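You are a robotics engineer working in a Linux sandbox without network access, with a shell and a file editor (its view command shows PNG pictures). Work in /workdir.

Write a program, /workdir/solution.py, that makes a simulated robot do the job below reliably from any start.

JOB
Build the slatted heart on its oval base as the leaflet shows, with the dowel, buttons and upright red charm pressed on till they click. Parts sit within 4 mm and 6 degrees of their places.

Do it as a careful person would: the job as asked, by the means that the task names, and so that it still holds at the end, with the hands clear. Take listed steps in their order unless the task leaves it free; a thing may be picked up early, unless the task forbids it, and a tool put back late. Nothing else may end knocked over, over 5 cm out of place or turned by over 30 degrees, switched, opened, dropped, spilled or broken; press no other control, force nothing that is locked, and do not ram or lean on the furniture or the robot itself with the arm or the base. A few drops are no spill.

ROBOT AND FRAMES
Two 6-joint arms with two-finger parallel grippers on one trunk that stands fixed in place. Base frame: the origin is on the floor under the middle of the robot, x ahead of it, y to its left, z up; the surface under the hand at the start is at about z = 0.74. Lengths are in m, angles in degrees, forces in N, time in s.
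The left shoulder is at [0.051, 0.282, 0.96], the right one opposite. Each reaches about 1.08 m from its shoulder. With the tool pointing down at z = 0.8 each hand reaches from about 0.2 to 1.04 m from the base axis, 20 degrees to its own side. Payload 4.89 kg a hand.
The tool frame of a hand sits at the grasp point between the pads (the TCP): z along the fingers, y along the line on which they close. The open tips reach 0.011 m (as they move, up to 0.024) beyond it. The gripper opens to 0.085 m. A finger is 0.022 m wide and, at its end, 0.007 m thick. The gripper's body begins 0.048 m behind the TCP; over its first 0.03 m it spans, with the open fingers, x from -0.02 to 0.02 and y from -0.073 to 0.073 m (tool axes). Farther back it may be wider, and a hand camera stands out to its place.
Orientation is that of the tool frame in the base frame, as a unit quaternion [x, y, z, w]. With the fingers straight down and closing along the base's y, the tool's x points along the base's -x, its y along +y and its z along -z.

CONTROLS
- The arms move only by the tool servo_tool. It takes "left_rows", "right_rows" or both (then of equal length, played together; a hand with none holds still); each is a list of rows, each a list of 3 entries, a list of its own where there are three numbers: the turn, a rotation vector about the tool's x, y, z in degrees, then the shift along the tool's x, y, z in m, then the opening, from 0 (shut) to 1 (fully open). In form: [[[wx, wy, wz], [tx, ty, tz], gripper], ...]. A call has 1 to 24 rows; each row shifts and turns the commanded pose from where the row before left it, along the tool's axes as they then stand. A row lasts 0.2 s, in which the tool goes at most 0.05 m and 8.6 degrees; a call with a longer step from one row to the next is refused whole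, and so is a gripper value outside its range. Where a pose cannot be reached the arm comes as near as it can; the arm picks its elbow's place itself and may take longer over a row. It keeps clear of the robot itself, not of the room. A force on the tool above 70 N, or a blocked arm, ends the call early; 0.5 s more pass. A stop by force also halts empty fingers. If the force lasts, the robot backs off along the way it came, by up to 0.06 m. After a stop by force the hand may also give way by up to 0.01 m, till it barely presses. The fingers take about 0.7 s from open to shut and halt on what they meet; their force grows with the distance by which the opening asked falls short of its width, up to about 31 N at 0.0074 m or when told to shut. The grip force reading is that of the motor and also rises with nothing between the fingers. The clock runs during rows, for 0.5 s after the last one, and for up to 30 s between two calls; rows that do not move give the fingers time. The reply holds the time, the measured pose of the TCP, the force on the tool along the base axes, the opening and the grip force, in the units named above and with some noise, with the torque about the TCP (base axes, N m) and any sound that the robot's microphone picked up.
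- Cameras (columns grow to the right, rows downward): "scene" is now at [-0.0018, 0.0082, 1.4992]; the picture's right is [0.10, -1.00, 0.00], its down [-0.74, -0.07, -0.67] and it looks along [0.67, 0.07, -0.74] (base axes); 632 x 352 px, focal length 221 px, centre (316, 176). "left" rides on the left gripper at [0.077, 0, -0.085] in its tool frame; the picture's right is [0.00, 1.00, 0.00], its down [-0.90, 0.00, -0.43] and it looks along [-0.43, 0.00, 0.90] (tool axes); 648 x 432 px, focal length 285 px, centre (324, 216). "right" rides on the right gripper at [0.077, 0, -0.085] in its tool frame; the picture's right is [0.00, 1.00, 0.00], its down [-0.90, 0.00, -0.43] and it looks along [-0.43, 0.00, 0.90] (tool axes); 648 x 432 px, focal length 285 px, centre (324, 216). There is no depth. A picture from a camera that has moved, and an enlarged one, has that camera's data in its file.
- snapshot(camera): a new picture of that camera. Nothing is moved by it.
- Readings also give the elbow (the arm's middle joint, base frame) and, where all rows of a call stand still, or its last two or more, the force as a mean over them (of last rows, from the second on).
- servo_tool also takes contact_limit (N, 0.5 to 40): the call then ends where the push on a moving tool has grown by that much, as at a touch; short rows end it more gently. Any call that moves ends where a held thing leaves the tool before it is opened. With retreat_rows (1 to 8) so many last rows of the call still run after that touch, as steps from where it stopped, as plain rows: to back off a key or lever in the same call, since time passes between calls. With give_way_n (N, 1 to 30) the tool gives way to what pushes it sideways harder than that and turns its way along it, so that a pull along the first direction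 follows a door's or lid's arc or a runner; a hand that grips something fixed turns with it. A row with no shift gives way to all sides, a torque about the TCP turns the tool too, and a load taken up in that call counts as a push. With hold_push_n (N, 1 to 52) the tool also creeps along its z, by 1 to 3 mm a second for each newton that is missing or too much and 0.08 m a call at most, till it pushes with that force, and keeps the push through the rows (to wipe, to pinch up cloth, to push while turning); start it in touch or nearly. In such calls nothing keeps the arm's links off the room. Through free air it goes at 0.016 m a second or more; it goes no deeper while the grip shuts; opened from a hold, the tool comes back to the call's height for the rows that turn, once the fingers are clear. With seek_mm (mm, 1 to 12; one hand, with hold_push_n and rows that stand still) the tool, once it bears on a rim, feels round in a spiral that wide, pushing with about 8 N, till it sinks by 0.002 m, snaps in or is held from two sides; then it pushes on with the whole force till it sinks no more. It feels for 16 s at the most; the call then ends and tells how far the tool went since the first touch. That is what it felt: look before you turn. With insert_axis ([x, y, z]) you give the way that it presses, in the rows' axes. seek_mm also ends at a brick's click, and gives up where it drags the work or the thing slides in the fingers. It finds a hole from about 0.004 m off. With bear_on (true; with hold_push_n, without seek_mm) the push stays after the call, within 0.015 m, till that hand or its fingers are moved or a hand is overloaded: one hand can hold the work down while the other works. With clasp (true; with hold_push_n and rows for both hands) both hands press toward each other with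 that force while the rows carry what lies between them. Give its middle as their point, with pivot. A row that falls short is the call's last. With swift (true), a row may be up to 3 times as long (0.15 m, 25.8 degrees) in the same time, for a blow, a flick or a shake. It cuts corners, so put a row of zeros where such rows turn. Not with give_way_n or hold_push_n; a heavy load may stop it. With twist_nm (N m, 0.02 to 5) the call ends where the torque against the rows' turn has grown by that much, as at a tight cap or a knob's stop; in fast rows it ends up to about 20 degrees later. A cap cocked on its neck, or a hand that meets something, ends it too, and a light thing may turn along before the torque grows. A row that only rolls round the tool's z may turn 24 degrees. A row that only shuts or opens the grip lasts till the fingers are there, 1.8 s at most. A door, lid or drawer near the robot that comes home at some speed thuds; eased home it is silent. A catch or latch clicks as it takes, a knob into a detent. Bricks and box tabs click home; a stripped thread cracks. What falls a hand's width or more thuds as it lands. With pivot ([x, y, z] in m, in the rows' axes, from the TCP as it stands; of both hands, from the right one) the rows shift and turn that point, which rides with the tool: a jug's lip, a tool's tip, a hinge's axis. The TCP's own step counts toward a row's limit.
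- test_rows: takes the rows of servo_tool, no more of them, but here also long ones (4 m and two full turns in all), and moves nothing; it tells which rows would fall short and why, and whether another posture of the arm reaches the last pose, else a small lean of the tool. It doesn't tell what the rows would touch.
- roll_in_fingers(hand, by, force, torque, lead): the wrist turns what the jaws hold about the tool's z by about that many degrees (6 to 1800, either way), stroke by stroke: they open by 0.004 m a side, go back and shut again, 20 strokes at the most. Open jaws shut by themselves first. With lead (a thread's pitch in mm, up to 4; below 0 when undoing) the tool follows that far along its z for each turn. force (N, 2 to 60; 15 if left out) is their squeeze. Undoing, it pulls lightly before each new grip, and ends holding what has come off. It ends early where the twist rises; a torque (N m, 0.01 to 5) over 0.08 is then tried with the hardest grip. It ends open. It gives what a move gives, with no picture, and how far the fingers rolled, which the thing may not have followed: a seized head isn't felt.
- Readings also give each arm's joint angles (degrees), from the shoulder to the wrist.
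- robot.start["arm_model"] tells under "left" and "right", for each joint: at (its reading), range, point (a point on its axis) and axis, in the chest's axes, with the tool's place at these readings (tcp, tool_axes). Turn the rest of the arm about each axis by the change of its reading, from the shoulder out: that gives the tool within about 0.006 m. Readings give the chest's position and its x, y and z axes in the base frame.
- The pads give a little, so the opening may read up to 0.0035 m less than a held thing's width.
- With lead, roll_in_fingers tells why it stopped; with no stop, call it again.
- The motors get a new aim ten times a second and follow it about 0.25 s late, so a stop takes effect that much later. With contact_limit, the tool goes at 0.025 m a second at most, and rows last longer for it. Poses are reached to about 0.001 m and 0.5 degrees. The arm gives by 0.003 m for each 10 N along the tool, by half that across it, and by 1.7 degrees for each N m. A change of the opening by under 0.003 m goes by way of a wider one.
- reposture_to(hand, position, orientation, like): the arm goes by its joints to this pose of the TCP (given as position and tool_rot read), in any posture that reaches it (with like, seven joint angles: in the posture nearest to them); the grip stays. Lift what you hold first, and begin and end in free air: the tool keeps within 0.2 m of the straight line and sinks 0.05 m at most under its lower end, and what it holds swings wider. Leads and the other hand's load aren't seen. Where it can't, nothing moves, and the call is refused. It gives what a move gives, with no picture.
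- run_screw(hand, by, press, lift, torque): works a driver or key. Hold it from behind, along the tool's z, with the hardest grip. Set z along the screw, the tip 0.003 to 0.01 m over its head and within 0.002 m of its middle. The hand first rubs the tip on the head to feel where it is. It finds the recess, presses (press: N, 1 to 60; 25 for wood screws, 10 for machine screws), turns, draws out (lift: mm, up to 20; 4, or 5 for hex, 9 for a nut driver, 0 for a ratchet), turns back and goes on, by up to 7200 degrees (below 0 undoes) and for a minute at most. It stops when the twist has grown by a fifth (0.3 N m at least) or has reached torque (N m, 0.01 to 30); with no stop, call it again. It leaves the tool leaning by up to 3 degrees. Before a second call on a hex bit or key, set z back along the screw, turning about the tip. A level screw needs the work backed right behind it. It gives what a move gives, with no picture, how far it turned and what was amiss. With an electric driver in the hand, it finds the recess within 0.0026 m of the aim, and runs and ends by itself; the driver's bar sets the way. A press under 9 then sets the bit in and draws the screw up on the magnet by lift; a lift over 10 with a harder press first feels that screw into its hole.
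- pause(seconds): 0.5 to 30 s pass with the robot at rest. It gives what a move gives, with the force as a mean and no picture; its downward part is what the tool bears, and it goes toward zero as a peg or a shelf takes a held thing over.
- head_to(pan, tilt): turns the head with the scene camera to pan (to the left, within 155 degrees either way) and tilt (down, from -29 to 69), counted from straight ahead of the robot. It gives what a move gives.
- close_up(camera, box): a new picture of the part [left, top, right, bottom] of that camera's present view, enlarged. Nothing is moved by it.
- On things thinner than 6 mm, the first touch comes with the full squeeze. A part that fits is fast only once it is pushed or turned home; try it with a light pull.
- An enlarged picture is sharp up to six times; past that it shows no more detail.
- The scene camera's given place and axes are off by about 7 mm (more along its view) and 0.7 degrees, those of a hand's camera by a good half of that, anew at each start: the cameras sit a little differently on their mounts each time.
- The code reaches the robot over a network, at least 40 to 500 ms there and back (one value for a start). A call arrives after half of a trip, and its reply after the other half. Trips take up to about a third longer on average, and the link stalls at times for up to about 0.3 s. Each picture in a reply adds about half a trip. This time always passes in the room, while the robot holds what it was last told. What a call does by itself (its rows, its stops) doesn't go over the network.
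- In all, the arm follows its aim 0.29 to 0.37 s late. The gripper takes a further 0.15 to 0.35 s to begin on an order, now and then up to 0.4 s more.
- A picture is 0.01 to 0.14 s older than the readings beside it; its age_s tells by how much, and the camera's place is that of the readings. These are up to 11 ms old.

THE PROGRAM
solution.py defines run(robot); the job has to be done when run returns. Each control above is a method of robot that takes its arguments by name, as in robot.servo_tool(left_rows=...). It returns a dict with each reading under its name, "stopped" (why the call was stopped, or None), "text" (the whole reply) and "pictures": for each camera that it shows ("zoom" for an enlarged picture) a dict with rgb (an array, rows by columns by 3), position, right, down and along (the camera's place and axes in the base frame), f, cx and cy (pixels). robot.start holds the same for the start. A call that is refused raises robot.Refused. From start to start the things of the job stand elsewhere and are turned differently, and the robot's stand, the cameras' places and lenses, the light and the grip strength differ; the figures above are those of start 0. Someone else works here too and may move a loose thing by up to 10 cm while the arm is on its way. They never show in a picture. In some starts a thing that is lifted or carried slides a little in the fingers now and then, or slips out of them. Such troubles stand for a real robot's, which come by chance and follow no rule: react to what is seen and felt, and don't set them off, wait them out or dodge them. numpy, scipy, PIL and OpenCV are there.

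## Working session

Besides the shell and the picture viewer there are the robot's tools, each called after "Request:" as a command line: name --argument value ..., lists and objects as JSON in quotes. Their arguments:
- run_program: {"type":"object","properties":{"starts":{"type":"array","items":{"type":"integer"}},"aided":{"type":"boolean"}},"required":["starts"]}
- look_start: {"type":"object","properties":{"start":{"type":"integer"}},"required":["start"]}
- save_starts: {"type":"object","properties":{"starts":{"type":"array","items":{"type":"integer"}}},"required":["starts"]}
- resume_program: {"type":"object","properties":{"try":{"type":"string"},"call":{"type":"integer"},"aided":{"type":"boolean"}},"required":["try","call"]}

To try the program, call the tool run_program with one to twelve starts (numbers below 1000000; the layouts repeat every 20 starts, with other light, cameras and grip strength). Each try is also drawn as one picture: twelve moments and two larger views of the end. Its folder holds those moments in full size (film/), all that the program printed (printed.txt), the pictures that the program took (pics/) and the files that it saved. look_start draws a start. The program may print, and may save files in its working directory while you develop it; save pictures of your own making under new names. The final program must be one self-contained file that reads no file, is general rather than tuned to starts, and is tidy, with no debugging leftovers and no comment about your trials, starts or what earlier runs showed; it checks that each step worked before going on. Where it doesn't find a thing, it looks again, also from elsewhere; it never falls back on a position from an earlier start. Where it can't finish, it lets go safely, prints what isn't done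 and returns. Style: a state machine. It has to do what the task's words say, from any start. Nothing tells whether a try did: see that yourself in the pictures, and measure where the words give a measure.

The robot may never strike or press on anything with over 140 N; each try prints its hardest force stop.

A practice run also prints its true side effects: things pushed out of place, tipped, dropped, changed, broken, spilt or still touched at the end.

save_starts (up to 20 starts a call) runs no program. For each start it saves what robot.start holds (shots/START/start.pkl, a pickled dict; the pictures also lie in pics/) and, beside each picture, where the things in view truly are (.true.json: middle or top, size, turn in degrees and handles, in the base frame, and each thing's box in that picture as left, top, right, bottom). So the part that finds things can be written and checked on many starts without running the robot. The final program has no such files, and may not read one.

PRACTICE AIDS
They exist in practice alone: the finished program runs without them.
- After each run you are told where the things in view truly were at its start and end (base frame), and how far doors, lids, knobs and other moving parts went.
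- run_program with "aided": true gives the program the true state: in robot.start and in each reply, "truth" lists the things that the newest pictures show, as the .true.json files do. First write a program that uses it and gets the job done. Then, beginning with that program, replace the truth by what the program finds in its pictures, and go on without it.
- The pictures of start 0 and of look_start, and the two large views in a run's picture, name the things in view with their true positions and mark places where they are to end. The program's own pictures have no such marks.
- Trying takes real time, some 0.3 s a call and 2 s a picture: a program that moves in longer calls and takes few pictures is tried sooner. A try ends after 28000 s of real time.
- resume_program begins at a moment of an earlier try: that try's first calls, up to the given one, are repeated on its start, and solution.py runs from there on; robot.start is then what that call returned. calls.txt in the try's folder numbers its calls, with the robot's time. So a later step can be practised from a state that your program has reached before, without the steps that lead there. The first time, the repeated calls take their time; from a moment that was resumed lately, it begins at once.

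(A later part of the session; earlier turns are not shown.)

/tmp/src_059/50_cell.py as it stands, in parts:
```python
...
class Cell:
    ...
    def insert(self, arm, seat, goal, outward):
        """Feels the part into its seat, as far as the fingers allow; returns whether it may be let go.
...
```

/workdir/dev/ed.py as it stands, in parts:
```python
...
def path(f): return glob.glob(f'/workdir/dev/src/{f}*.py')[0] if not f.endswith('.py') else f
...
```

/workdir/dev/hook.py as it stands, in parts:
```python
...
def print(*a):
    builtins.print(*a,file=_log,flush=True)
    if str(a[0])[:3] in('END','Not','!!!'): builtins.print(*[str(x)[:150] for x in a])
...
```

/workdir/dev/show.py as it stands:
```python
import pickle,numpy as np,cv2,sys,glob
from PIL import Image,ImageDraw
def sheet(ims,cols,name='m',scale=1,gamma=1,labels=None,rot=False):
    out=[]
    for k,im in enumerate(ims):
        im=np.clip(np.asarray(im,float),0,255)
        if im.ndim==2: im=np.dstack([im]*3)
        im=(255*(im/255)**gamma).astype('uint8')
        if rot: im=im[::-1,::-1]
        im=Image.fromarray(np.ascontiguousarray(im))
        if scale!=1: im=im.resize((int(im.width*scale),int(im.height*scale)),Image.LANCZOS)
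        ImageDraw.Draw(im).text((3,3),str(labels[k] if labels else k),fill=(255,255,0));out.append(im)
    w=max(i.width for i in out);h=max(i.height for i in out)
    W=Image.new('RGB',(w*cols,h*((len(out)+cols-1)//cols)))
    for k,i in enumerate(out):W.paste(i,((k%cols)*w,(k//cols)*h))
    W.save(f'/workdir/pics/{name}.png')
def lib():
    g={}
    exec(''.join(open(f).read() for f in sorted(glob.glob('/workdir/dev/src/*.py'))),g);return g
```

Request:
run_program --starts '[96,97,98,99,100,101,103,108,109,110,114,124]'

```text
start 96: the program ran to its end; ended at 1427 s after 789 calls; force stops 0; side effects: none; picture: runs/059_start96/film.png
truly, at the start (base frame, m): oval base middle [0.834, 0.047, 0.749], turned 175.0 degrees; large bead middle [0.684, 0.064, 0.752], turned -46.0 degrees; large bead middle [0.604, -0.111, 0.757], turned 68.0 degrees; large bead middle [0.595, 0.105, 0.752], turned -73.0 degrees; batten frame middle [0.79, -0.12, 0.761], turned -90.0 degrees; white slat middle [0.841, 0.352, 0.756], turned -91.0 degrees; blue slat middle [0.705, 0.355, 0.756], turned -91.0 degrees; purple slat middle [0.766, 0.354, 0.76], turned -91.0 degrees; black slat middle [0.635, 0.357, 0.756], turned -91.0 degrees; square dowel middle [0.85, -0.29, 0.844], turned -90.0 degrees; wooden button middle [0.584, 0.031, 0.747], turned -28.0 degrees; wooden button middle [0.702, -0.29, 0.752], turned 50.0 degrees; wooden button middle [0.676, -0.381, 0.747], turned 5.0 degrees; wooden button middle [0.722, -0.397, 0.747], turned -59.0 degrees; wooden button middle [0.668, 0.139, 0.747], turned 26.0 degrees; wooden button middle [0.664, -0.044, 0.747], turned 3.0 degrees
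truly, at the end (base frame, m): oval base middle [0.603, 0.1, 0.749], turned 91.0 degrees; large bead middle [0.602, 0.1, 0.8], turned -46.0 degrees; large bead middle [0.602, 0.099, 0.823], turned 144.0 degrees; large bead middle [0.602, 0.099, 0.777], turned -24.0 degrees; batten frame middle [0.595, 0.1, 0.953], turned -89.0 degrees; white slat middle [0.592, 0.099, 0.873], turned -89.0 degrees; blue slat middle [0.59, 0.099, 0.926], turned -89.0 degrees; purple slat middle [0.585, 0.099, 0.965], turned -89.0 degrees; black slat middle [0.588, 0.099, 1.016], turned -89.0 degrees; square dowel middle [0.603, 0.1, 0.844], turned -89.0 degrees; wooden button middle [0.58, 0.072, 0.965], turned 93.0 degrees; wooden button middle [0.58, 0.126, 0.926], turned 91.0 degrees; wooden button middle [0.579, 0.072, 1.009], turned 95.0 degrees; wooden button middle [0.579, 0.126, 0.965], turned -92.0 degrees; wooden button middle [0.581, 0.072, 0.926], turned 91.0 degrees; wooden button middle [0.582, 0.072, 0.892], turned 87.0 degrees
The heart is built.

start 97: the program ran to its end; ended at 1279 s after 715 calls; force stops 0; side effects: none; picture: runs/059_start97/film.png
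truly, at the start (base frame, m): oval base middle [0.615, -0.116, 0.749], turned 174.0 degrees; large bead middle [0.368, -0.219, 0.752], turned -129.0 degrees; large bead middle [0.572, -0.227, 0.752], turned 124.0 degrees; large bead middle [0.378, -0.299, 0.757], turned 47.0 degrees; batten frame middle [0.54, -0.32, 0.761], turned -90.0 degrees; white slat middle [0.573, 0.126, 0.756], turned -89.0 degrees; blue slat middle [0.438, 0.125, 0.756], turned -89.0 degrees; purple slat middle [0.498, 0.125, 0.76], turned -89.0 degrees; black slat middle [0.367, 0.124, 0.756], turned -89.0 degrees; square dowel middle [0.6, -0.49, 0.844], turned -90.0 degrees; wooden button middle [0.688, -0.418, 0.747], turned 45.0 degrees; wooden button middle [0.481, -0.469, 0.752], turned -40.0 degrees; wooden button middle [0.464, -0.146, 0.747], turned 46.0 degrees; wooden button middle [0.478, -0.105, 0.747], turned -84.0 degrees; wooden button middle [0.419, -0.22, 0.747], turned 124.0 degrees; red heart charm middle [0.298, -0.308, 0.746], turned -103.0 degrees
truly, at the end (base frame, m): oval base middle [0.559, -0.13, 0.749], turned 88.0 degrees; large bead middle [0.559, -0.129, 0.823], turned -145.0 degrees; large bead middle [0.559, -0.13, 0.777], turned 108.0 degrees; large bead middle [0.559, -0.13, 0.8], turned 30.0 degrees; batten frame middle [0.551, -0.13, 0.953], turned -91.0 degrees; white slat middle [0.548, -0.13, 0.873], turned -91.0 degrees; blue slat middle [0.547, -0.129, 0.926], turned -91.0 degrees; purple slat middle [0.542, -0.13, 0.965], turned -91.0 degrees; black slat middle [0.545, -0.13, 1.016], turned -91.0 degrees; square dowel middle [0.559, -0.13, 0.844], turned -1.0 degrees; wooden button middle [0.539, -0.102, 0.892], turned -90.0 degrees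; wooden button middle [0.537, -0.156, 0.926], turned -97.0 degrees; wooden button middle [0.538, -0.102, 0.926], turned -91.0 degrees; wooden button middle [0.538, -0.156, 0.892], turned -90.0 degrees; wooden button middle [0.536, -0.102, 1.009], turned 92.0 degrees; wooden button middle [0.537, -0.102, 0.965], turned 92.0 degrees
The heart is built.

start 98: the program ran to its end; ended at 1309 s after 665 calls; force stops 0; side effects: none; picture: runs/059_start98/film.png
truly, at the start (base frame, m): oval base middle [0.574, -0.022, 0.749], turned 177.0 degrees; large bead middle [0.633, -0.5, 0.752], turned -87.0 degrees; large bead middle [0.336, -0.148, 0.752], turned 172.0 degrees; large bead middle [0.731, -0.381, 0.752], turned 97.0 degrees; batten frame middle [0.485, -0.261, 0.761], turned 99.0 degrees; white slat middle [0.584, 0.269, 0.756], turned -79.0 degrees; blue slat middle [0.451, 0.244, 0.756], turned -79.0 degrees; purple slat middle [0.511, 0.256, 0.76], turned -79.0 degrees; black slat middle [0.382, 0.231, 0.756], turned -79.0 degrees; square dowel middle [0.6, -0.44, 0.844], turned -90.0 degrees; wooden button middle [0.432, -0.028, 0.747], turned -96.0 degrees; wooden button middle [0.425, -0.065, 0.747], turned -162.0 degrees; wooden button middle [0.619, -0.156, 0.747], turned -23.0 degrees; wooden button middle [0.629, -0.275, 0.752], turned -116.0 degrees; red heart charm middle [0.604, -0.368, 0.751], turned -127.0 degrees; slat tray middle [0.485, 0.251, 0.748], turned -79.0 degrees
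truly, at the end (base frame, m): oval base middle [0.562, 0.004, 0.749], turned 90.0 degrees; large bead middle [0.562, 0.004, 0.823], turned 78.0 degrees; large bead middle [0.562, 0.003, 0.777], turned -166.0 degrees; large bead middle [0.562, 0.004, 0.8], turned 117.0 degrees; batten frame middle [0.554, 0.003, 0.953], turned -90.0 degrees; white slat middle [0.551, 0.003, 0.873], turned -90.0 degrees; blue slat middle [0.55, 0.004, 0.926], turned -90.0 degrees; purple slat middle [0.545, 0.003, 0.965], turned -90.0 degrees; black slat middle [0.547, 0.004, 1.016], turned -90.0 degrees; square dowel middle [0.562, 0.004, 0.844], turned 0.0 degrees; wooden button middle [0.538, 0.03, 1.009], turned 87.0 degrees; wooden button middle [0.537, -0.024, 1.009], turned -91.0 degrees; wooden button middle [0.539, 0.03, 0.965], turned -90.0 degrees; wooden button middle [0.539, -0.023, 0.926], turned 88.0 degrees; wooden button middle [0.539, -0.024, 0.965], turned 89.0 degrees; wooden button middle [0.541, 0.031, 0.892], turned 88.0 degrees
The heart is built.

start 99: the program ran to its end; ended at 690 s after 308 calls; force stops 0; side effects: none; picture: runs/059_start99/film.png
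truly, at the start (base frame, m): oval base middle [0.549, -0.034, 0.749], turned -75.0 degrees; large bead middle [0.575, -0.377, 0.757], turned -45.0 degrees; large bead middle [0.422, -0.44, 0.757], turned -21.0 degrees; large bead middle [0.309, -0.139, 0.752], turned 71.0 degrees; batten frame middle [0.488, -0.27, 0.761], turned 104.0 degrees; white slat middle [0.575, 0.257, 0.756], turned -101.0 degrees; blue slat middle [0.443, 0.283, 0.756], turned -101.0 degrees; purple slat middle [0.502, 0.271, 0.76], turned -101.0 degrees; black slat middle [0.374, 0.296, 0.756], turned -101.0 degrees; square dowel middle [0.6, -0.44, 0.844], turned -90.0 degrees; wooden button middle [0.681, -0.251, 0.747], turned -62.0 degrees; wooden button middle [0.655, -0.334, 0.747], turned 172.0 degrees; wooden button middle [0.646, -0.196, 0.747], turned 91.0 degrees; wooden button middle [0.762, -0.452, 0.747], turned 14.0 degrees; wooden button middle [0.606, -0.254, 0.752], turned -92.0 degrees; red heart charm middle [0.41, -0.08, 0.746], turned 129.0 degrees
truly, at the end (base frame, m): oval base middle [0.532, -0.077, 0.749], turned -98.0 degrees; large bead middle [0.533, -0.076, 0.823], turned -30.0 degrees; large bead middle [0.533, -0.077, 0.8], turned -93.0 degrees; large bead middle [0.533, -0.077, 0.777], turned 59.0 degrees; batten frame middle [0.507, -0.296, 0.761], turned 91.0 degrees; white slat middle [0.575, 0.257, 0.756], turned -101.0 degrees; blue slat middle [0.443, 0.283, 0.756], turned -101.0 degrees; purple slat middle [0.502, 0.271, 0.76], turned -101.0 degrees; black slat middle [0.374, 0.296, 0.756], turned -101.0 degrees; square dowel middle [0.532, -0.077, 0.844], turned 82.0 degrees; wooden button middle [0.681, -0.251, 0.747], turned -62.0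 degrees; wooden button middle [0.655, -0.334, 0.747], turned 172.0 degrees; wooden button middle [0.646, -0.196, 0.747], turned 91.0 degrees; wooden button middle [0.762, -0.452, 0.747], turned 14.0 degrees; wooden button middle [0.43, -0.03, 0.747], turned 41.0 degrees; wooden button middle [0.307, -0.092, 0.747], turned 144.0 degrees
Could not put the part in its place: the base with its dowel is not where it was.
Could not put the part in its place: the base with its dowel is not where it was.
Could not put the part in its place: the base with its dowel is not where it was.
Could not put the part in its place: the base with its dowel is not where it was.
Could not put the part in its place: the base with its dowel is not where it was.
Could not put the part in its place: the base with its dowel is not where it was.
Could not put the part in its place: the base with its dowel is not where it was.
Could not put the part in its place: the base with its dowel is not where it was.
Could not put the part in its place: the base with its dowel is not where it was.
Could not put the part in its place: the base with its dowel is not where it was.
Could not put the part in its place: the base with its dowel is not where it was.
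Could not put the part in its place: the base with its dowel is not where it was.
Could not put the part in its place: the base with its dowel is not where it was.
Not done: frame, white slat, blue slat, purple slat, black slat, button, button, button, button, button, button, button, button, charm.

start 100: the program ran to its end; ended at 1216 s after 673 calls; force stops 0; side effects: none; picture: runs/059_start100/film.png
truly, at the start (base frame, m): oval base middle [0.709, 0.045, 0.749], turned 173.0 degrees; large bead middle [0.658, -0.363, 0.757], turned -70.0 degrees; large bead middle [0.863, -0.278, 0.752], turned 15.0 degrees; large bead middle [0.517, -0.05, 0.752], turned 122.0 degrees; batten frame middle [0.715, -0.169, 0.761], turned 73.0 degrees; white slat middle [0.766, 0.333, 0.756], turned -95.0 degrees; blue slat middle [0.631, 0.345, 0.756], turned -95.0 degrees; purple slat middle [0.692, 0.339, 0.76], turned -95.0 degrees; black slat middle [0.561, 0.351, 0.756], turned -95.0 degrees; square dowel middle [0.8, -0.34, 0.844], turned -90.0 degrees; wooden button middle [0.56, -0.322, 0.752], turned -54.0 degrees; wooden button middle [0.733, -0.398, 0.747], turned -170.0 degrees; wooden button middle [0.948, -0.344, 0.747], turned -29.0 degrees; wooden button middle [0.826, -0.219, 0.752], turned -159.0 degrees; wooden button middle [0.589, -0.014, 0.747], turned -173.0 degrees; wooden button middle [0.605, -0.143, 0.752], turned 151.0 degrees
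truly, at the end (base frame, m): oval base middle [0.593, 0.091, 0.749], turned 89.0 degrees; large bead middle [0.593, 0.091, 0.8], turned 110.0 degrees; large bead middle [0.593, 0.091, 0.823], turned 104.0 degrees; large bead middle [0.593, 0.091, 0.777], turned 119.0 degrees; batten frame middle [0.585, 0.091, 0.953], turned -91.0 degrees; white slat middle [0.582, 0.091, 0.873], turned -91.0 degrees; blue slat middle [0.581, 0.09, 0.926], turned -91.0 degrees; purple slat middle [0.576, 0.091, 0.965], turned -91.0 degrees; black slat middle [0.578, 0.09, 1.016], turned -91.0 degrees; square dowel middle [0.593, 0.091, 0.844], turned -91.0 degrees; wooden button middle [0.57, 0.064, 0.926], turned -90.0 degrees; wooden button middle [0.569, 0.118, 1.009], turned -95.0 degrees; wooden button middle [0.572, 0.118, 0.892], turned -92.0 degrees; wooden button middle [0.571, 0.118, 0.926], turned 89.0 degrees; wooden button middle [0.571, 0.064, 0.892], turned 91.0 degrees; wooden button middle [0.568, 0.064, 1.009], turned -47.0 degrees
The heart is built.

start 101: the program ran to its end; ended at 1290 s after 674 calls; force stops 0; side effects: none; picture: runs/059_start101/film.png
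truly, at the start (base frame, m): oval base middle [0.539, -0.024, 0.749], turned 157.0 degrees; large bead middle [0.396, -0.379, 0.757], turned 121.0 degrees; large bead middle [0.71, -0.335, 0.752], turned 114.0 degrees; large bead middle [0.568, -0.332, 0.757], turned 120.0 degrees; batten frame middle [0.322, -0.074, 0.756], turned -91.0 degrees; white slat middle [0.509, 0.293, 0.756], turned -91.0 degrees; blue slat middle [0.373, 0.296, 0.756], turned -91.0 degrees; purple slat middle [0.434, 0.295, 0.76], turned -91.0 degrees; black slat middle [0.303, 0.297, 0.756], turned -91.0 degrees; square dowel middle [0.55, -0.39, 0.844], turned -90.0 degrees; wooden button middle [0.413, -0.242, 0.752], turned 144.0 degrees; wooden button middle [0.572, -0.172, 0.752], turned -135.0 degrees; wooden button middle [0.431, -0.466, 0.747], turned 135.0 degrees; wooden button middle [0.444, -0.378, 0.752], turned 28.0 degrees; wooden button middle [0.399, -0.302, 0.752], turned 10.0 degrees; wooden button middle [0.648, -0.302, 0.747], turned 68.0 degrees
truly, at the end (base frame, m): oval base middle [0.555, 0.038, 0.749], turned 90.0 degrees; large bead middle [0.554, 0.039, 0.777], turned 82.0 degrees; large bead middle [0.554, 0.038, 0.8], turned 127.0 degrees; large bead middle [0.554, 0.038, 0.823], turned -151.0 degrees; batten frame middle [0.547, 0.038, 0.953], turned -90.0 degrees; white slat middle [0.544, 0.038, 0.873], turned -90.0 degrees; blue slat middle [0.543, 0.039, 0.926], turned -90.0 degrees; purple slat middle [0.538, 0.039, 0.965], turned -90.0 degrees; black slat middle [0.54, 0.038, 1.016], turned -90.0 degrees; square dowel middle [0.555, 0.038, 0.844], turned 0.0 degrees; wooden button middle [0.531, 0.065, 1.009], turned -87.0 degrees; wooden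 button middle [0.533, 0.012, 0.892], turned -94.0 degrees; wooden button middle [0.532, 0.011, 0.965], turned 88.0 degrees; wooden button middle [0.532, 0.065, 0.965], turned -92.0 degrees; wooden button middle [0.531, 0.011, 1.009], turned -92.0 degrees; wooden button middle [0.534, 0.066, 0.892], turned -90.0 degrees
The heart is built.

start 103: the program ran to its end; ended at 1344 s after 725 calls; force stops 0; side effects: none; picture: runs/059_start103/film.png
truly, at the start (base frame, m): oval base middle [0.811, 0.024, 0.749], turned 171.0 degrees; large bead middle [1.027, -0.421, 0.752], turned -35.0 degrees; large bead middle [0.594, -0.315, 0.752], turned 67.0 degrees; large bead middle [0.729, -0.227, 0.757], turned -54.0 degrees; batten frame middle [0.84, -0.17, 0.761], turned -90.0 degrees; white slat middle [0.88, 0.362, 0.756], turned -98.0 degrees; blue slat middle [0.746, 0.38, 0.756], turned -98.0 degrees; purple slat middle [0.778, 0.161, 0.747], turned 8.0 degrees; black slat middle [0.676, 0.389, 0.756], turned -98.0 degrees; square dowel middle [0.9, -0.34, 0.844], turned -90.0 degrees; wooden button middle [0.691, -0.286, 0.752], turned 127.0 degrees; wooden button middle [0.825, -0.333, 0.752], turned -23.0 degrees; wooden button middle [0.683, 0.055, 0.747], turned -21.0 degrees; wooden button middle [0.865, -0.262, 0.752], turned -155.0 degrees; wooden button middle [0.656, -0.333, 0.752], turned 137.0 degrees; wooden button middle [0.778, -0.357, 0.752], turned 77.0 degrees
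truly, at the end (base frame, m): oval base middle [0.656, 0.027, 0.749], turned 90.0 degrees; large bead middle [0.656, 0.028, 0.823], turned 55.0 degrees; large bead middle [0.657, 0.027, 0.8], turned 142.0 degrees; large bead middle [0.656, 0.027, 0.777], turned -40.0 degrees; batten frame middle [0.648, 0.027, 0.953], turned -90.0 degrees; white slat middle [0.645, 0.027, 0.873], turned -90.0 degrees; blue slat middle [0.644, 0.027, 0.926], turned -90.0 degrees; purple slat middle [0.639, 0.027, 0.965], turned -90.0 degrees; black slat middle [0.641, 0.026, 1.016], turned -90.0 degrees; square dowel middle [0.656, 0.027, 0.844], turned -90.0 degrees; wooden button middle [0.633, 0.053, 0.966], turned 90.0 degrees; wooden button middle [0.634, 0.0, 0.926], turned -93.0 degrees; wooden button middle [0.635, 0.0, 0.892], turned -88.0 degrees; wooden button middle [0.635, 0.054, 0.893], turned -95.0 degrees; wooden button middle [0.632, -0.001, 1.009], turned 90.0 degrees; wooden button middle [0.634, 0.054, 0.927], turned 158.0 degrees
The heart is built.

start 108: the program ran to its end; ended at 1502 s after 695 calls; force stops 0; side effects: none; picture: runs/059_start108/film.png
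truly, at the start (base frame, m): oval base middle [0.602, 0.046, 0.749], turned -89.0 degrees; large bead middle [0.797, -0.206, 0.752], turned -33.0 degrees; large bead middle [0.618, -0.458, 0.752], turned 4.0 degrees; large bead middle [0.553, -0.323, 0.757], turned -117.0 degrees; batten frame middle [0.615, -0.212, 0.761], turned 82.0 degrees; white slat middle [0.625, 0.351, 0.756], turned -95.0 degrees; blue slat middle [0.434, 0.074, 0.743], turned -144.0 degrees; purple slat middle [0.517, 0.331, 0.76], turned 97.0 degrees; black slat middle [0.42, 0.367, 0.756], turned -95.0 degrees; square dowel middle [0.65, -0.34, 0.844], turned -90.0 degrees; wooden button middle [0.517, -0.245, 0.752], turned 82.0 degrees; wooden button middle [0.568, -0.442, 0.747], turned -57.0 degrees; wooden button middle [0.675, -0.291, 0.752], turned 108.0 degrees; wooden button middle [0.589, -0.074, 0.747], turned 65.0 degrees; wooden button middle [0.452, -0.353, 0.752], turned 134.0 degrees; wooden button middle [0.629, -0.096, 0.747], turned -36.0 degrees
truly, at the end (base frame, m): oval base middle [0.549, 0.097, 0.749], turned -90.0 degrees; large bead middle [0.549, 0.097, 0.823], turned -53.0 degrees; large bead middle [0.549, 0.096, 0.8], turned -87.0 degrees; large bead middle [0.549, 0.097, 0.777], turned -147.0 degrees; batten frame middle [0.541, 0.097, 0.953], turned -90.0 degrees; white slat middle [0.538, 0.097, 0.873], turned -90.0 degrees; blue slat middle [0.537, 0.097, 0.926], turned -90.0 degrees; purple slat middle [0.532, 0.097, 0.965], turned -90.0 degrees; black slat middle [0.534, 0.096, 1.016], turned -90.0 degrees; square dowel middle [0.549, 0.097, 0.844], turned 90.0 degrees; wooden button middle [0.525, 0.07, 1.009], turned -89.0 degrees; wooden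 button middle [0.527, 0.124, 0.927], turned -92.0 degrees; wooden button middle [0.528, 0.124, 0.893], turned 89.0 degrees; wooden button middle [0.527, 0.07, 0.926], turned 90.0 degrees; wooden button middle [0.526, 0.124, 0.966], turned -154.0 degrees; wooden button middle [0.526, 0.07, 0.965], turned 90.0 degrees
Could not put the part in its place: the bead is not where it was.
The heart is built.

start 109: the program ran to its end; ended at 1394 s after 683 calls; force stops 0; side effects: none; picture: runs/059_start109/film.png
truly, at the start (base frame, m): oval base middle [0.723, 0.021, 0.749], turned 78.0 degrees; large bead middle [0.614, -0.239, 0.757], turned -67.0 degrees; large bead middle [0.68, -0.337, 0.757], turned -101.0 degrees; large bead middle [0.548, -0.106, 0.752], turned -9.0 degrees; batten frame middle [0.525, 0.055, 0.756], turned -104.0 degrees; white slat middle [0.714, 0.296, 0.756], turned -95.0 degrees; blue slat middle [0.579, 0.308, 0.756], turned -95.0 degrees; purple slat middle [0.64, 0.303, 0.76], turned -95.0 degrees; black slat middle [0.509, 0.315, 0.756], turned -95.0 degrees; square dowel middle [0.75, -0.39, 0.844], turned -90.0 degrees; wooden button middle [0.722, -0.212, 0.752], turned -34.0 degrees; wooden button middle [0.464, -0.079, 0.747], turned -147.0 degrees; wooden button middle [0.764, -0.14, 0.747], turned 175.0 degrees; wooden button middle [0.633, -0.122, 0.747], turned -104.0 degrees; wooden button middle [0.852, -0.248, 0.747], turned -121.0 degrees; wooden button middle [0.529, -0.195, 0.752], turned 135.0 degrees
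truly, at the end (base frame, m): oval base middle [0.577, 0.04, 0.749], turned 88.0 degrees; large bead middle [0.577, 0.039, 0.777], turned -60.0 degrees; large bead middle [0.577, 0.039, 0.823], turned -89.0 degrees; large bead middle [0.577, 0.039, 0.8], turned -19.0 degrees; batten frame middle [0.57, 0.04, 0.953], turned -91.0 degrees; white slat middle [0.565, 0.04, 0.874], turned -91.0 degrees; blue slat middle [0.565, 0.039, 0.926], turned -91.0 degrees; purple slat middle [0.561, 0.041, 0.965], turned -91.0 degrees; black slat middle [0.565, 0.04, 1.016], turned -91.0 degrees; square dowel middle [0.577, 0.04, 0.844], turned -1.0 degrees; wooden button middle [0.555, 0.013, 0.927], turned 89.0 degrees; wooden button middle [0.556, 0.067, 1.01], turned -91.0 degrees; wooden button middle [0.555, 0.013, 0.893], turned -92.0 degrees; wooden button middle [0.554, 0.013, 0.966], turned -91.0 degrees; wooden button middle [0.556, 0.067, 0.893], turned 90.0 degrees; wooden button middle [0.556, 0.067, 0.966], turned 88.0 degrees
The heart is built.

start 110: the program ran to its end; ended at 1816 s after 862 calls; force stops 0; side effects: none; picture: runs/059_start110/film.png
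truly, at the start (base frame, m): oval base middle [0.527, 0.156, 0.749], turned -72.0 degrees; large bead middle [0.62, 0.005, 0.752], turned -16.0 degrees; large bead middle [0.55, -0.206, 0.757], turned 167.0 degrees; large bead middle [0.391, 0.14, 0.752], turned 126.0 degrees; batten frame middle [0.277, 0.172, 0.756], turned 173.0 degrees; white slat middle [0.548, 0.422, 0.756], turned -91.0 degrees; blue slat middle [0.412, 0.424, 0.756], turned -91.0 degrees; purple slat middle [0.473, 0.423, 0.76], turned -91.0 degrees; black slat middle [0.342, 0.425, 0.756], turned -91.0 degrees; square dowel middle [0.55, -0.29, 0.844], turned -90.0 degrees; wooden button middle [0.46, -0.194, 0.752], turned -94.0 degrees; wooden button middle [0.427, -0.389, 0.747], turned 92.0 degrees; wooden button middle [0.462, -0.299, 0.752], turned 162.0 degrees; wooden button middle [0.416, -0.316, 0.752], turned -9.0 degrees; wooden button middle [0.244, -0.262, 0.747], turned -22.0 degrees; wooden button middle [0.289, -0.312, 0.752], turned -127.0 degrees
truly, at the end (base frame, m): oval base middle [0.554, 0.149, 0.749], turned -86.0 degrees; large bead middle [0.554, 0.148, 0.823], turned -13.0 degrees; large bead middle [0.554, 0.148, 0.777], turned 166.0 degrees; large bead middle [0.554, 0.149, 0.8], turned 124.0 degrees; batten frame middle [0.546, 0.148, 0.953], turned -86.0 degrees; white slat middle [0.543, 0.148, 0.873], turned -86.0 degrees; blue slat middle [0.541, 0.147, 0.926], turned -86.0 degrees; purple slat middle [0.537, 0.147, 0.965], turned -86.0 degrees; black slat middle [0.54, 0.147, 1.016], turned -86.0 degrees; square dowel middle [0.554, 0.149, 0.844], turned 93.0 degrees; wooden button middle [0.532, 0.12, 1.009], turned -86.0 degrees; wooden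 button middle [0.53, 0.174, 0.927], turned 94.0 degrees; wooden button middle [0.533, 0.12, 0.965], turned 93.0 degrees; wooden button middle [0.531, 0.174, 0.893], turned 94.0 degrees; wooden button middle [0.529, 0.174, 0.966], turned -87.0 degrees; wooden button middle [0.534, 0.121, 0.892], turned -89.0 degrees
Could not pick the next part up: the purple slat cannot be gripped like that where it lies.
Could not pick the next part up: the purple slat cannot be gripped like that where it lies.
Could not pick the next part up: the button cannot be gripped like that where it lies.
The heart is built.

start 114: the program ran to its end; ended at 1407 s after 711 calls; force stops 0; side effects: none; picture: runs/059_start114/film.png
truly, at the start (base frame, m): oval base middle [0.58, 0.004, 0.749], turned 27.0 degrees; large bead middle [0.345, -0.157, 0.752], turned 102.0 degrees; large bead middle [0.776, -0.299, 0.752], turned -104.0 degrees; large bead middle [0.391, -0.473, 0.752], turned -73.0 degrees; batten frame middle [0.59, -0.22, 0.761], turned -90.0 degrees; white slat middle [0.627, 0.295, 0.756], turned -98.0 degrees; blue slat middle [0.493, 0.315, 0.756], turned -98.0 degrees; purple slat middle [0.553, 0.306, 0.76], turned -98.0 degrees; black slat middle [0.424, 0.325, 0.756], turned -98.0 degrees; square dowel middle [0.65, -0.39, 0.844], turned -90.0 degrees; wooden button middle [0.427, -0.388, 0.752], turned -6.0 degrees; wooden button middle [0.448, -0.252, 0.752], turned -147.0 degrees; wooden button middle [0.546, -0.328, 0.752], turned -30.0 degrees; wooden button middle [0.395, 0.041, 0.747], turned 84.0 degrees; wooden button middle [0.592, -0.122, 0.747], turned -36.0 degrees; wooden button middle [0.407, -0.108, 0.747], turned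 -171.0 degrees
truly, at the end (base frame, m): oval base middle [0.545, 0.049, 0.749], turned 89.0 degrees; large bead middle [0.545, 0.049, 0.777], turned 55.0 degrees; large bead middle [0.545, 0.05, 0.823], turned -91.0 degrees; large bead middle [0.545, 0.049, 0.8], turned 135.0 degrees; batten frame middle [0.537, 0.049, 0.953], turned -91.0 degrees; white slat middle [0.534, 0.049, 0.873], turned -91.0 degrees; blue slat middle [0.533, 0.049, 0.926], turned -91.0 degrees; purple slat middle [0.528, 0.049, 0.965], turned -91.0 degrees; black slat middle [0.531, 0.049, 1.016], turned -91.0 degrees; square dowel middle [0.545, 0.049, 0.844], turned 179.0 degrees; wooden button middle [0.524, 0.076, 0.892], turned -90.0 degrees; wooden button middle [0.523, 0.076, 0.965], turned -91.0 degrees; wooden button middle [0.522, 0.022, 0.965], turned 130.0 degrees; wooden button middle [0.523, 0.022, 0.926], turned 82.0 degrees; wooden button middle [0.522, 0.076, 1.009], turned 89.0 degrees; wooden button middle [0.524, 0.022, 0.892], turned 88.0 degrees
Could not pick the next part up: the button is not where it was.
The heart is built.

start 124: the program ran to its end; ended at 1727 s after 829 calls; force stops 0; side effects: sh black on the floor; picture: runs/059_start124/film.png
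truly, at the start (base frame, m): oval base middle [0.846, 0.048, 0.749], turned -87.0 degrees; large bead middle [0.911, -0.081, 0.752], turned -31.0 degrees; large bead middle [0.702, -0.43, 0.752], turned 64.0 degrees; large bead middle [1.056, -0.256, 0.752], turned -119.0 degrees; batten frame middle [0.679, -0.02, 0.756], turned -104.0 degrees; white slat middle [0.886, 0.347, 0.756], turned -103.0 degrees; blue slat middle [0.754, 0.377, 0.756], turned -103.0 degrees; purple slat middle [0.813, 0.363, 0.76], turned -103.0 degrees; black slat middle [0.685, 0.392, 0.756], turned -103.0 degrees; square dowel middle [0.9, -0.34, 0.844], turned -90.0 degrees; wooden button middle [0.734, -0.327, 0.752], turned 178.0 degrees; wooden button middle [0.603, -0.244, 0.747], turned -117.0 degrees; wooden button middle [0.644, -0.36, 0.752], turned 66.0 degrees; wooden button middle [0.691, 0.096, 0.747], turned 23.0 degrees; wooden button middle [0.763, -0.12, 0.752], turned 177.0 degrees; wooden button middle [0.854, -0.398, 0.747], turned -166.0 degrees
truly, at the end (base frame, m): oval base middle [0.648, 0.041, 0.749], turned -89.0 degrees; large bead middle [0.648, 0.041, 0.823], turned -30.0 degrees; large bead middle [0.648, 0.04, 0.777], turned -123.0 degrees; large bead middle [0.648, 0.04, 0.8], turned -43.0 degrees; batten frame middle [0.64, 0.041, 0.953], turned -90.0 degrees; white slat middle [0.635, 0.041, 0.873], turned -90.0 degrees; blue slat middle [0.636, 0.041, 0.926], turned -90.0 degrees; purple slat middle [0.631, 0.04, 0.965], turned -90.0 degrees; black slat middle [0.433, 0.333, 0.003], turned 77.0 degrees; square dowel middle [0.648, 0.041, 0.844], turned 1.0 degrees; wooden button middle [0.956, -0.013, 0.747], turned 111.0 degrees; wooden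 button middle [0.734, -0.327, 0.752], turned 178.0 degrees; wooden button middle [0.603, -0.244, 0.747], turned -117.0 degrees; wooden button middle [0.644, -0.36, 0.752], turned 66.0 degrees; wooden button middle [0.747, -0.046, 0.747], turned 6.0 degrees; wooden button middle [0.763, -0.12, 0.752], turned 177.0 degrees
Could not see that the part sits: the black slat is not where it was.
Could not decide what comes next: the black slat is not where it was.
Could not decide what comes next: the black slat is not where it was.
Could not decide what comes next: the black slat is not where it was.
Could not decide what comes next: the black slat is not where it was.
Could not decide what comes next: the black slat is not where it was.
Could not decide what comes next: the black slat is not where it was.
Could not decide what comes next: the black slat is not where it was.
Could not decide what comes next: the black slat is not where it was.
Could not decide what comes next: the black slat is not where it was.
Could not decide what comes next: the black slat is not where it was.
Could not decide what comes next: the black slat is not where it was.
Could not decide what comes next: the black slat is not where it was.
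Not done: black slat, button, button, button, button, button, button, button, button, charm.
```

```bash
cd /workdir; tail -n +150 runs/059_start99/calls.txt | head -90 | cut -c1-200; ls runs/059_start99/pics | grep png | tr '\n' ' '
```

```text
150 281.1 s servo_tool
151 282.7 s servo_tool
152 286.3 s servo_tool
153 286.5 s close_up
154 287.1 s close_up
155 287.8 s close_up
156 290.5 s servo_tool
157 292.0 s servo_tool
158 296.0 s servo_tool
159 301.7 s servo_tool
160 303.9 s servo_tool
161 305.8 s servo_tool
162 307.6 s servo_tool
163 308.9 s servo_tool
164 310.5 s servo_tool
165 310.7 s close_up
166 312.8 s servo_tool
167 318.0 s servo_tool
168 318.3 s close_up
169 320.9 s servo_tool
170 324.2 s servo_tool
171 324.4 s close_up
172 325.8 s servo_tool
173 327.5 s servo_tool
174 328.8 s servo_tool
175 330.2 s servo_tool
176 331.5 s servo_tool
177 332.9 s servo_tool
178 336.2 s servo_tool
179 337.8 s servo_tool
180 339.6 s servo_tool
181 341.0 s servo_tool
182 345.0 s servo_tool
183 346.7 s reposture_to
184 352.5 s servo_tool
185 354.1 s servo_tool
186 354.3 s close_up
187 355.0 s close_up
188 361.4 s servo_tool
189 363.1 s reposture_to
190 367.4 s servo_tool
191 367.7 s close_up
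192 372.8 s servo_tool
193 374.5 s reposture_to
194 378.7 s servo_tool
195 379.0 s close_up
196 379.9 s close_up
197 385.6 s servo_tool
198 387.3 s reposture_to
199 391.7 s servo_tool
200 391.9 s close_up
201 397.0 s servo_tool
202 398.6 s reposture_to
203 402.8 s servo_tool
204 403.1 s close_up
205 404.0 s close_up
206 410.4 s servo_tool
207 412.1 s reposture_to
208 416.5 s servo_tool
209 416.8 s close_up
210 421.9 s servo_tool
211 423.6 s reposture_to
212 427.8 s servo_tool
213 428.0 s close_up
214 428.9 s close_up
215 435.3 s servo_tool
216 437.0 s reposture_to
217 441.4 s servo_tool
218 441.6 s close_up
219 446.6 s servo_tool
220 448.3 s reposture_to
221 452.4 s servo_tool
222 452.7 s close_up
223 453.6 s close_up
224 460.0 s servo_tool
225 461.7 s reposture_to
226 466.1 s servo_tool
227 466.4 s close_up
228 471.4 s servo_tool
229 473.1 s reposture_to
230 477.3 s servo_tool
231 477.6 s close_up
232 478.5 s close_up
233 485.0 s servo_tool
234 486.7 s reposture_to
235 491.1 s servo_tool
236 491.3 s close_up
237 496.3 s servo_tool
238 498.0 s reposture_to
239 502.2 s servo_tool
000_left.png 000_right.png 000_scene.png 008_zoom.png 012_zoom.png 015_zoom.png 022_zoom.png 025_zoom.png 029_zoom.png 030_right.png 033_right.png 037_left.png 039_left.png 045_zoom.png 063_zoom.png 064_zoom.png 065_zoom.png 079_zoom.png 085_zoom.png 111_zoom.png 123_zoom.png 124_zoom.png 126_zoom.png 140_zoom.png 144_zoom.png 157_zoom.png 158_zoom.png 159_zoom.png 174_zoom.png 177_zoom.png 186_zoom.png 187_zoom.png 188_zoom.png 199_zoom.png 203_zoom.png 206_zoom.png 223_zoom.png 224_zoom.png 228_zoom.png 233_zoom.png 234_zoom.png 238_zoom.png 243_zoom.png 244_zoom.png 248_zoom.png 253_zoom.png 254_zoom.png 258_zoom.png 263_zoom.png 264_zoom.png 268_zoom.png 273_zoom.png 274_zoom.png 278_zoom.png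 283_zoom.png 284_zoom.png 288_zoom.png 293_zoom.png 294_zoom.png 298_zoom.png 303_zoom.png 304_zoom.png 308_zoom.png 312_zoom.png 313_zoom.png 318_zoom.png 322_zoom.png 323_zoom.png 329_zoom.png 334_zoom.png 335_zoom.png 340_zoom.png 346_zoom.png 347_zoom.png 
```

View /workdir/runs/059_start99/film.png

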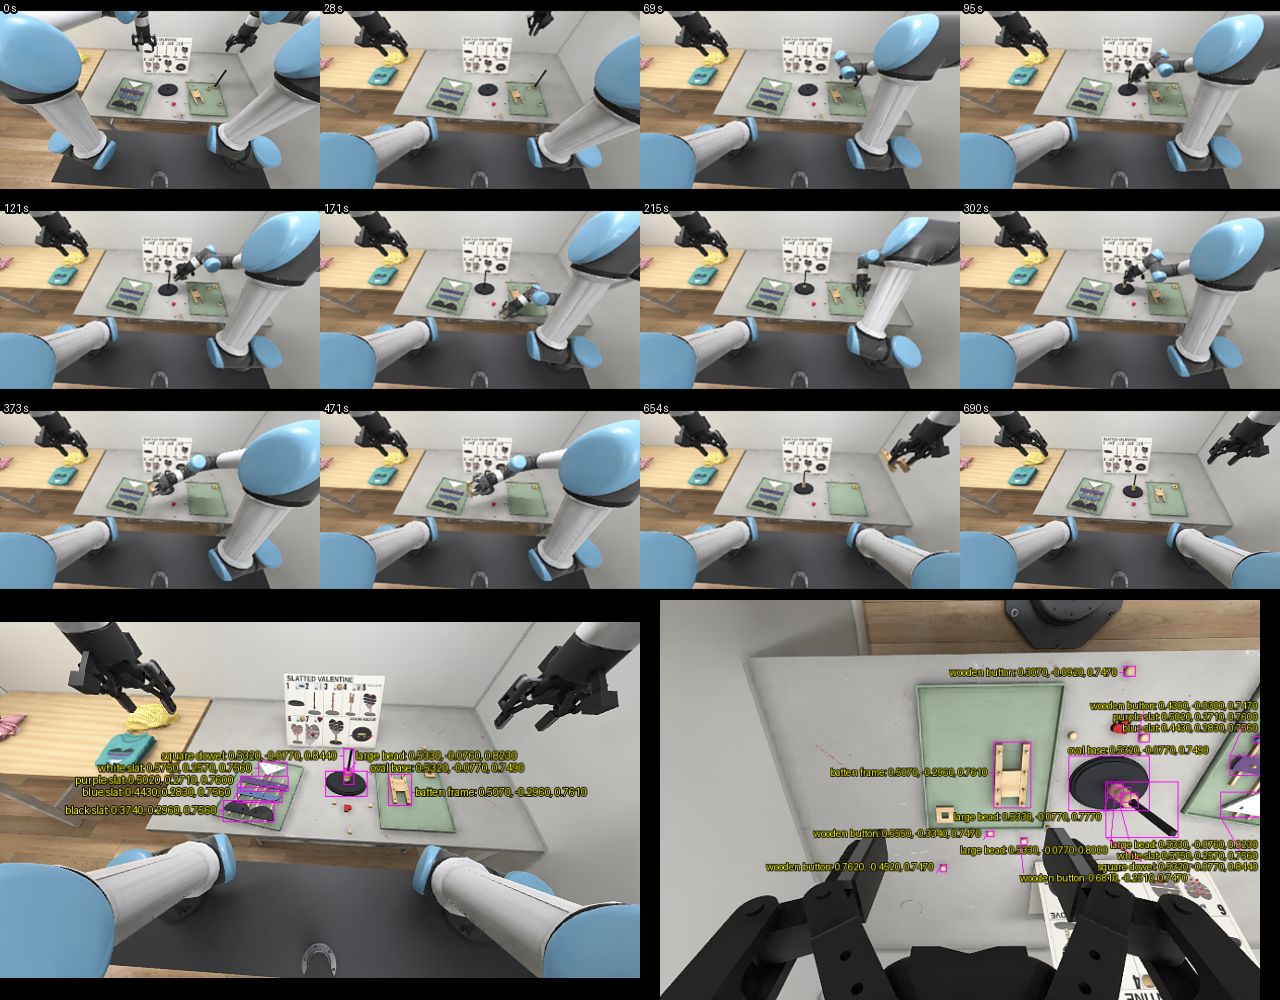

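```bash
cd /workdir && python - <<'E'
import sys;sys.path.insert(0,'dev')
from off import *
import os
fs=['203_zoom','206_zoom','223_zoom','224_zoom','228_zoom','234_zoom']
sheet([np.array(Image.open(f'runs/059_start99/pics/{f}.png').convert('RGB')) for f in fs],2,scale=1,labels=fs)
os.rename('pics/m.png','pics/m99.png')
n=sorted([os.path.basename(f)[:-4] for f in glob.glob('runs/059_start124/pics/*.png')],key=lambda n:int(n.split('_')[0]))
print(n[:90])
E
```

```text
['000_scene', '000_left', '000_right', '008_zoom', '012_zoom', '015_zoom', '022_zoom', '025_zoom', '028_zoom', '029_right', '032_right', '036_left', '038_left', '042_right', '046_zoom', '061_zoom', '062_zoom', '063_zoom', '078_zoom', '082_zoom', '109_zoom', '132_zoom', '153_zoom', '165_zoom', '166_zoom', '167_zoom', '181_zoom', '184_zoom', '194_zoom', '195_zoom', '196_zoom', '207_zoom', '209_zoom', '220_zoom', '221_zoom', '222_zoom', '233_zoom', '236_zoom', '240_zoom', '253_zoom', '254_zoom', '255_zoom', '267_zoom', '272_zoom', '285_zoom', '301_zoom', '302_zoom', '303_zoom', '319_zoom', '325_zoom', '339_zoom', '340_zoom', '341_zoom', '363_zoom', '366_zoom', '367_zoom', '370_zoom', '384_zoom', '385_zoom', '386_zoom', '406_zoom', '410_zoom', '422_zoom', '423_zoom', '424_zoom', '429_zoom', '430_zoom', '431_zoom', '460_zoom', '461_zoom', '462_zoom', '463_zoom', '464_left', '466_left', '468_left', '470_left', '472_left', '474_left', '476_left', '481_left', '484_left', '486_left', '488_left', '495_right', '498_left', '501_right', '504_left', '508_left', '510_left', '513_right']
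```

View /workdir/pics/m99.png

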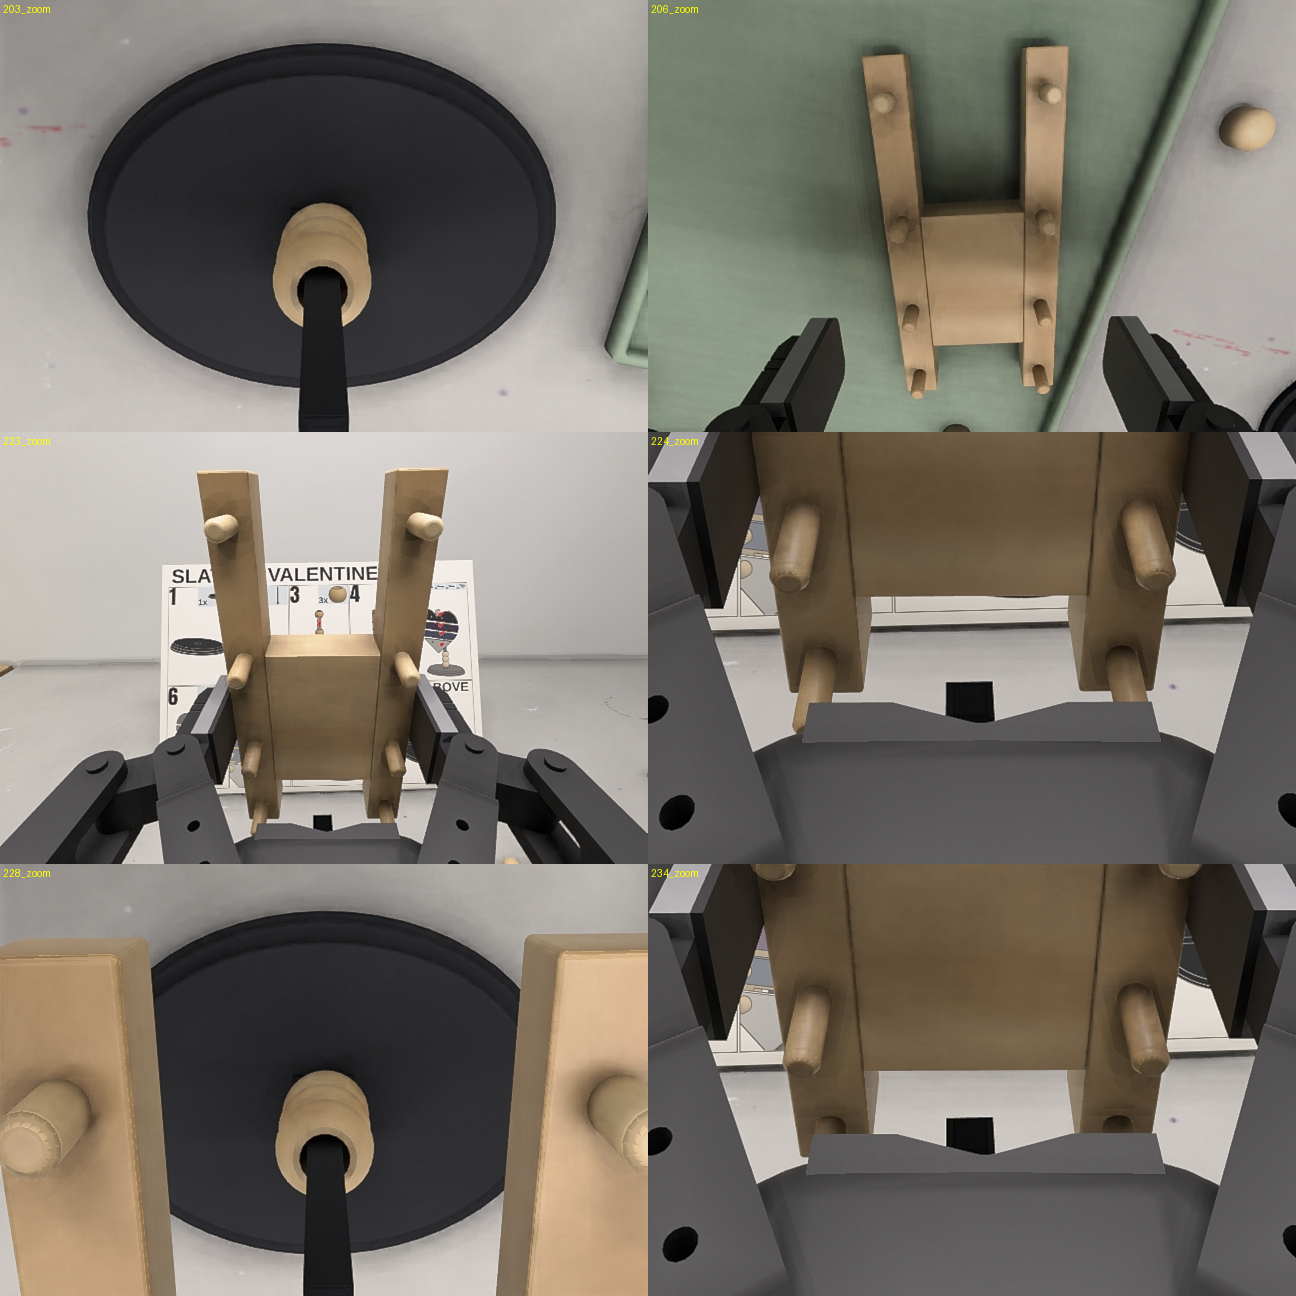

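```bash
cd /workdir && python - <<'E'
import sys;sys.path.insert(0,'dev')
from off import *
fs=['410_zoom','422_zoom','423_zoom','424_zoom','429_zoom','430_zoom','431_zoom','460_zoom','461_zoom']
sheet([np.array(Image.open(f'runs/059_start124/pics/{f}.png').convert('RGB')) for f in fs],3,scale=.75,labels=fs)
E
awk '$1>=365 && $1<=425' runs/059_start124/calls.txt | awk '{printf "%s:%s:%s  ",$1,$2,$4}'; grep -n "SLATS\|def mount\|LOOK_GAP\|DEEP_GRIP" dev/src/35_parts.py dev/src/39_planner.py; sed -n '/^class Seat/,$p' dev/src/35_parts.py
```

```text
365:623.1:servo_tool  366:624.4:servo_tool  367:625.4:servo_tool  368:626.5:servo_tool  369:627.6:servo_tool  370:630.6:servo_tool  371:632.1:servo_tool  372:633.4:servo_tool  373:634.6:servo_tool  374:641.7:servo_tool  375:641.8:close_up  376:642.2:close_up  377:642.8:close_up  378:645.1:servo_tool  379:646.2:servo_tool  380:649.7:servo_tool  381:651.6:servo_tool  382:651.7:close_up  383:652.2:close_up  384:652.8:close_up  385:655.2:servo_tool  386:656.2:servo_tool  387:659.7:servo_tool  388:661.2:servo_tool  389:662.5:servo_tool  390:663.8:servo_tool  391:665.4:servo_tool  392:666.3:servo_tool  393:668.4:servo_tool  394:669.7:servo_tool  395:670.8:servo_tool  396:673.2:servo_tool  397:674.9:servo_tool  398:676.6:servo_tool  399:678.3:servo_tool  400:680.0:servo_tool  401:681.7:servo_tool  402:683.4:servo_tool  403:685.0:servo_tool  404:686.7:servo_tool  405:688.4:servo_tool  406:690.0:servo_tool  407:691.7:servo_tool  408:693.4:servo_tool  409:695.1:servo_tool  410:697.0:servo_tool  411:697.0:close_up  412:697.4:close_up  413:698.0:close_up  414:698.2:close_up  415:698.5:snapshot  416:706.5:servo_tool  417:706.6:snapshot  418:709.7:servo_tool  419:709.8:snapshot  420:713.4:servo_tool  421:713.5:snapshot  422:718.8:servo_tool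  423:718.9:snapshot  424:723.2:servo_tool  425:723.3:snapshot  dev/src/35_parts.py:123:        grips += low_grips(*across, [(0, offset) for offset in ((0,) if x else (0, -2, 2, -4, 4))], -DEEP_GRIP, x, abs(x) / 12)
dev/src/35_parts.py:124:        grips += low_grips(*across, tilted(-12, 12), -DEEP_GRIP, x, 2 + abs(x) / 12)
dev/src/35_parts.py:126:    spare_grips = [grip for x in spare for side in (-1, 1) for above, cost in ((-DEEP_GRIP, 15), (0.8, SHALLOW_COST + 15))
dev/src/35_parts.py:134:DEEP_GRIP, SHALLOW_COST = 4.0, 25.0
dev/src/35_parts.py:199:SLATS = (WHITE, BLUE, PURPLE, BLACK)
dev/src/35_parts.py:201:PARTS = (BASE, FRAME, *SLATS, *SMALL_PARTS)
dev/src/35_parts.py:225:        if self.kind in SLATS:
dev/src/35_parts.py:239:    *(Seat(kind, FRAME, shift(0, y, FRAME_DEPTH), Z, PEG_LENGTH, 2.5) for kind, y in zip(SLATS, PEG_ROWS)),
dev/src/39_planner.py:3:APPROACH, LOOK_GAP = 60.0, 40.0
dev/src/39_planner.py:140:    def mount(self, seat, hold, width, like=None):
dev/src/39_planner.py:144:        last = DEEP_GRIP + SLAT + 3 if seat.kind in SLATS else 0
dev/src/39_planner.py:147:            ahead = [shift(out * outward) @ pose for out in np.linspace(seat.travel + LOOK_GAP, last, 6)]
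dev/src/39_planner.py:177:    def mountable(self, seat):
dev/src/39_planner.py:225:        first_hand = first_hand or ("left" if self.seat.kind in SLATS else "right")
dev/src/39_planner.py:305:    for kind in (*SLATS, FRAME, CHARM, BEAD, BUTTON):
dev/src/39_planner.py:320:    for distance in (20, 12, 35, 55, 80) if thing.kind in SLATS else (20, 35, 55, 80):
dev/src/39_planner.py:333:    handy = place(scene.trays[kind in SLATS].pose) * (1, 0.8, 1) - (40, 0, 0)
class Seat:
    """Where a part belongs on its host. It comes in against its own axis and is engaged
    for the last stretch of the travel; the force is the push that it takes to get there."""
    kind: Kind
    host: Kind
    pose: np.ndarray
    axis: np.ndarray
    travel: float
    force: float = 0.0
    clicks: bool = False

    @property
    def in_front(self):
        return self.host in (FRAME, PURPLE)

    @property
    def contacts(self):
        """The points of the part that meet the host first."""
        if self.kind in SLATS:
            return [(-PEG_X, 0, 0), (PEG_X, 0, 0)]
        return [(0, -45, 9) if self.kind is FRAME else (0, 0, 0)]

    def out(self, host_pose, distance):
        """The part's pose at this distance before its seat."""
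        return host_pose @ self.pose @ shift(distance * self.axis)


FRAME_SEAT = Seat(FRAME, STAND, shift(0, 9, 214) @ turn(X, 90), Y, 35)
LEAFLET_ORDER = [
    Seat(DOWEL, BASE, shift(0, 0, 5), Z, 14, 9, clicks=True),
    *(Seat(BEAD, STAND, shift(0, 0, 25.6 + k * BEAD_HEIGHT), Z, 178.4 - k * BEAD_HEIGHT) for k in range(3)),
    FRAME_SEAT,
    *(Seat(kind, FRAME, shift(0, y, FRAME_DEPTH), Z, PEG_LENGTH, 2.5) for kind, y in zip(SLATS, PEG_ROWS)),
    *(Seat(BUTTON, FRAME, shift(x, y, FRAME_DEPTH + SLAT), Z, 8, 6, clicks=True)
      for y in PEG_ROWS[::-1] for x in (-PEG_X, PEG_X)),
    Seat(CHARM, PURPLE, shift(CHARM_X, 0, SLAT), Z, 8, 6, clicks=True)]
STEADYING_GRIPS = [Grip(shift(0, y, FRAME_DEPTH - 2 - 10 * np.cos(np.radians(lean))) @ turn(X, 90 - lean)
                        @ turn(Z, side) @ shift(0, 0, -fingertip(68)), 68, cost)
                   for y, lean, cost in ((-12, 35, 0), (-12, 45, 1), (0, 25, 3), (33, 16, 8)) for side in (90, -90)]


def finished_heart(stand):
    """All parts in their places on a stand with this pose."""
    things = [Thing(STAND, stand)]
    for seat in LEAFLET_ORDER[1:]:
        host = next(thing for thing in things if thing.kind is seat.host)
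        things.append(Thing(seat.kind, host.pose @ seat.pose))
    return things
```

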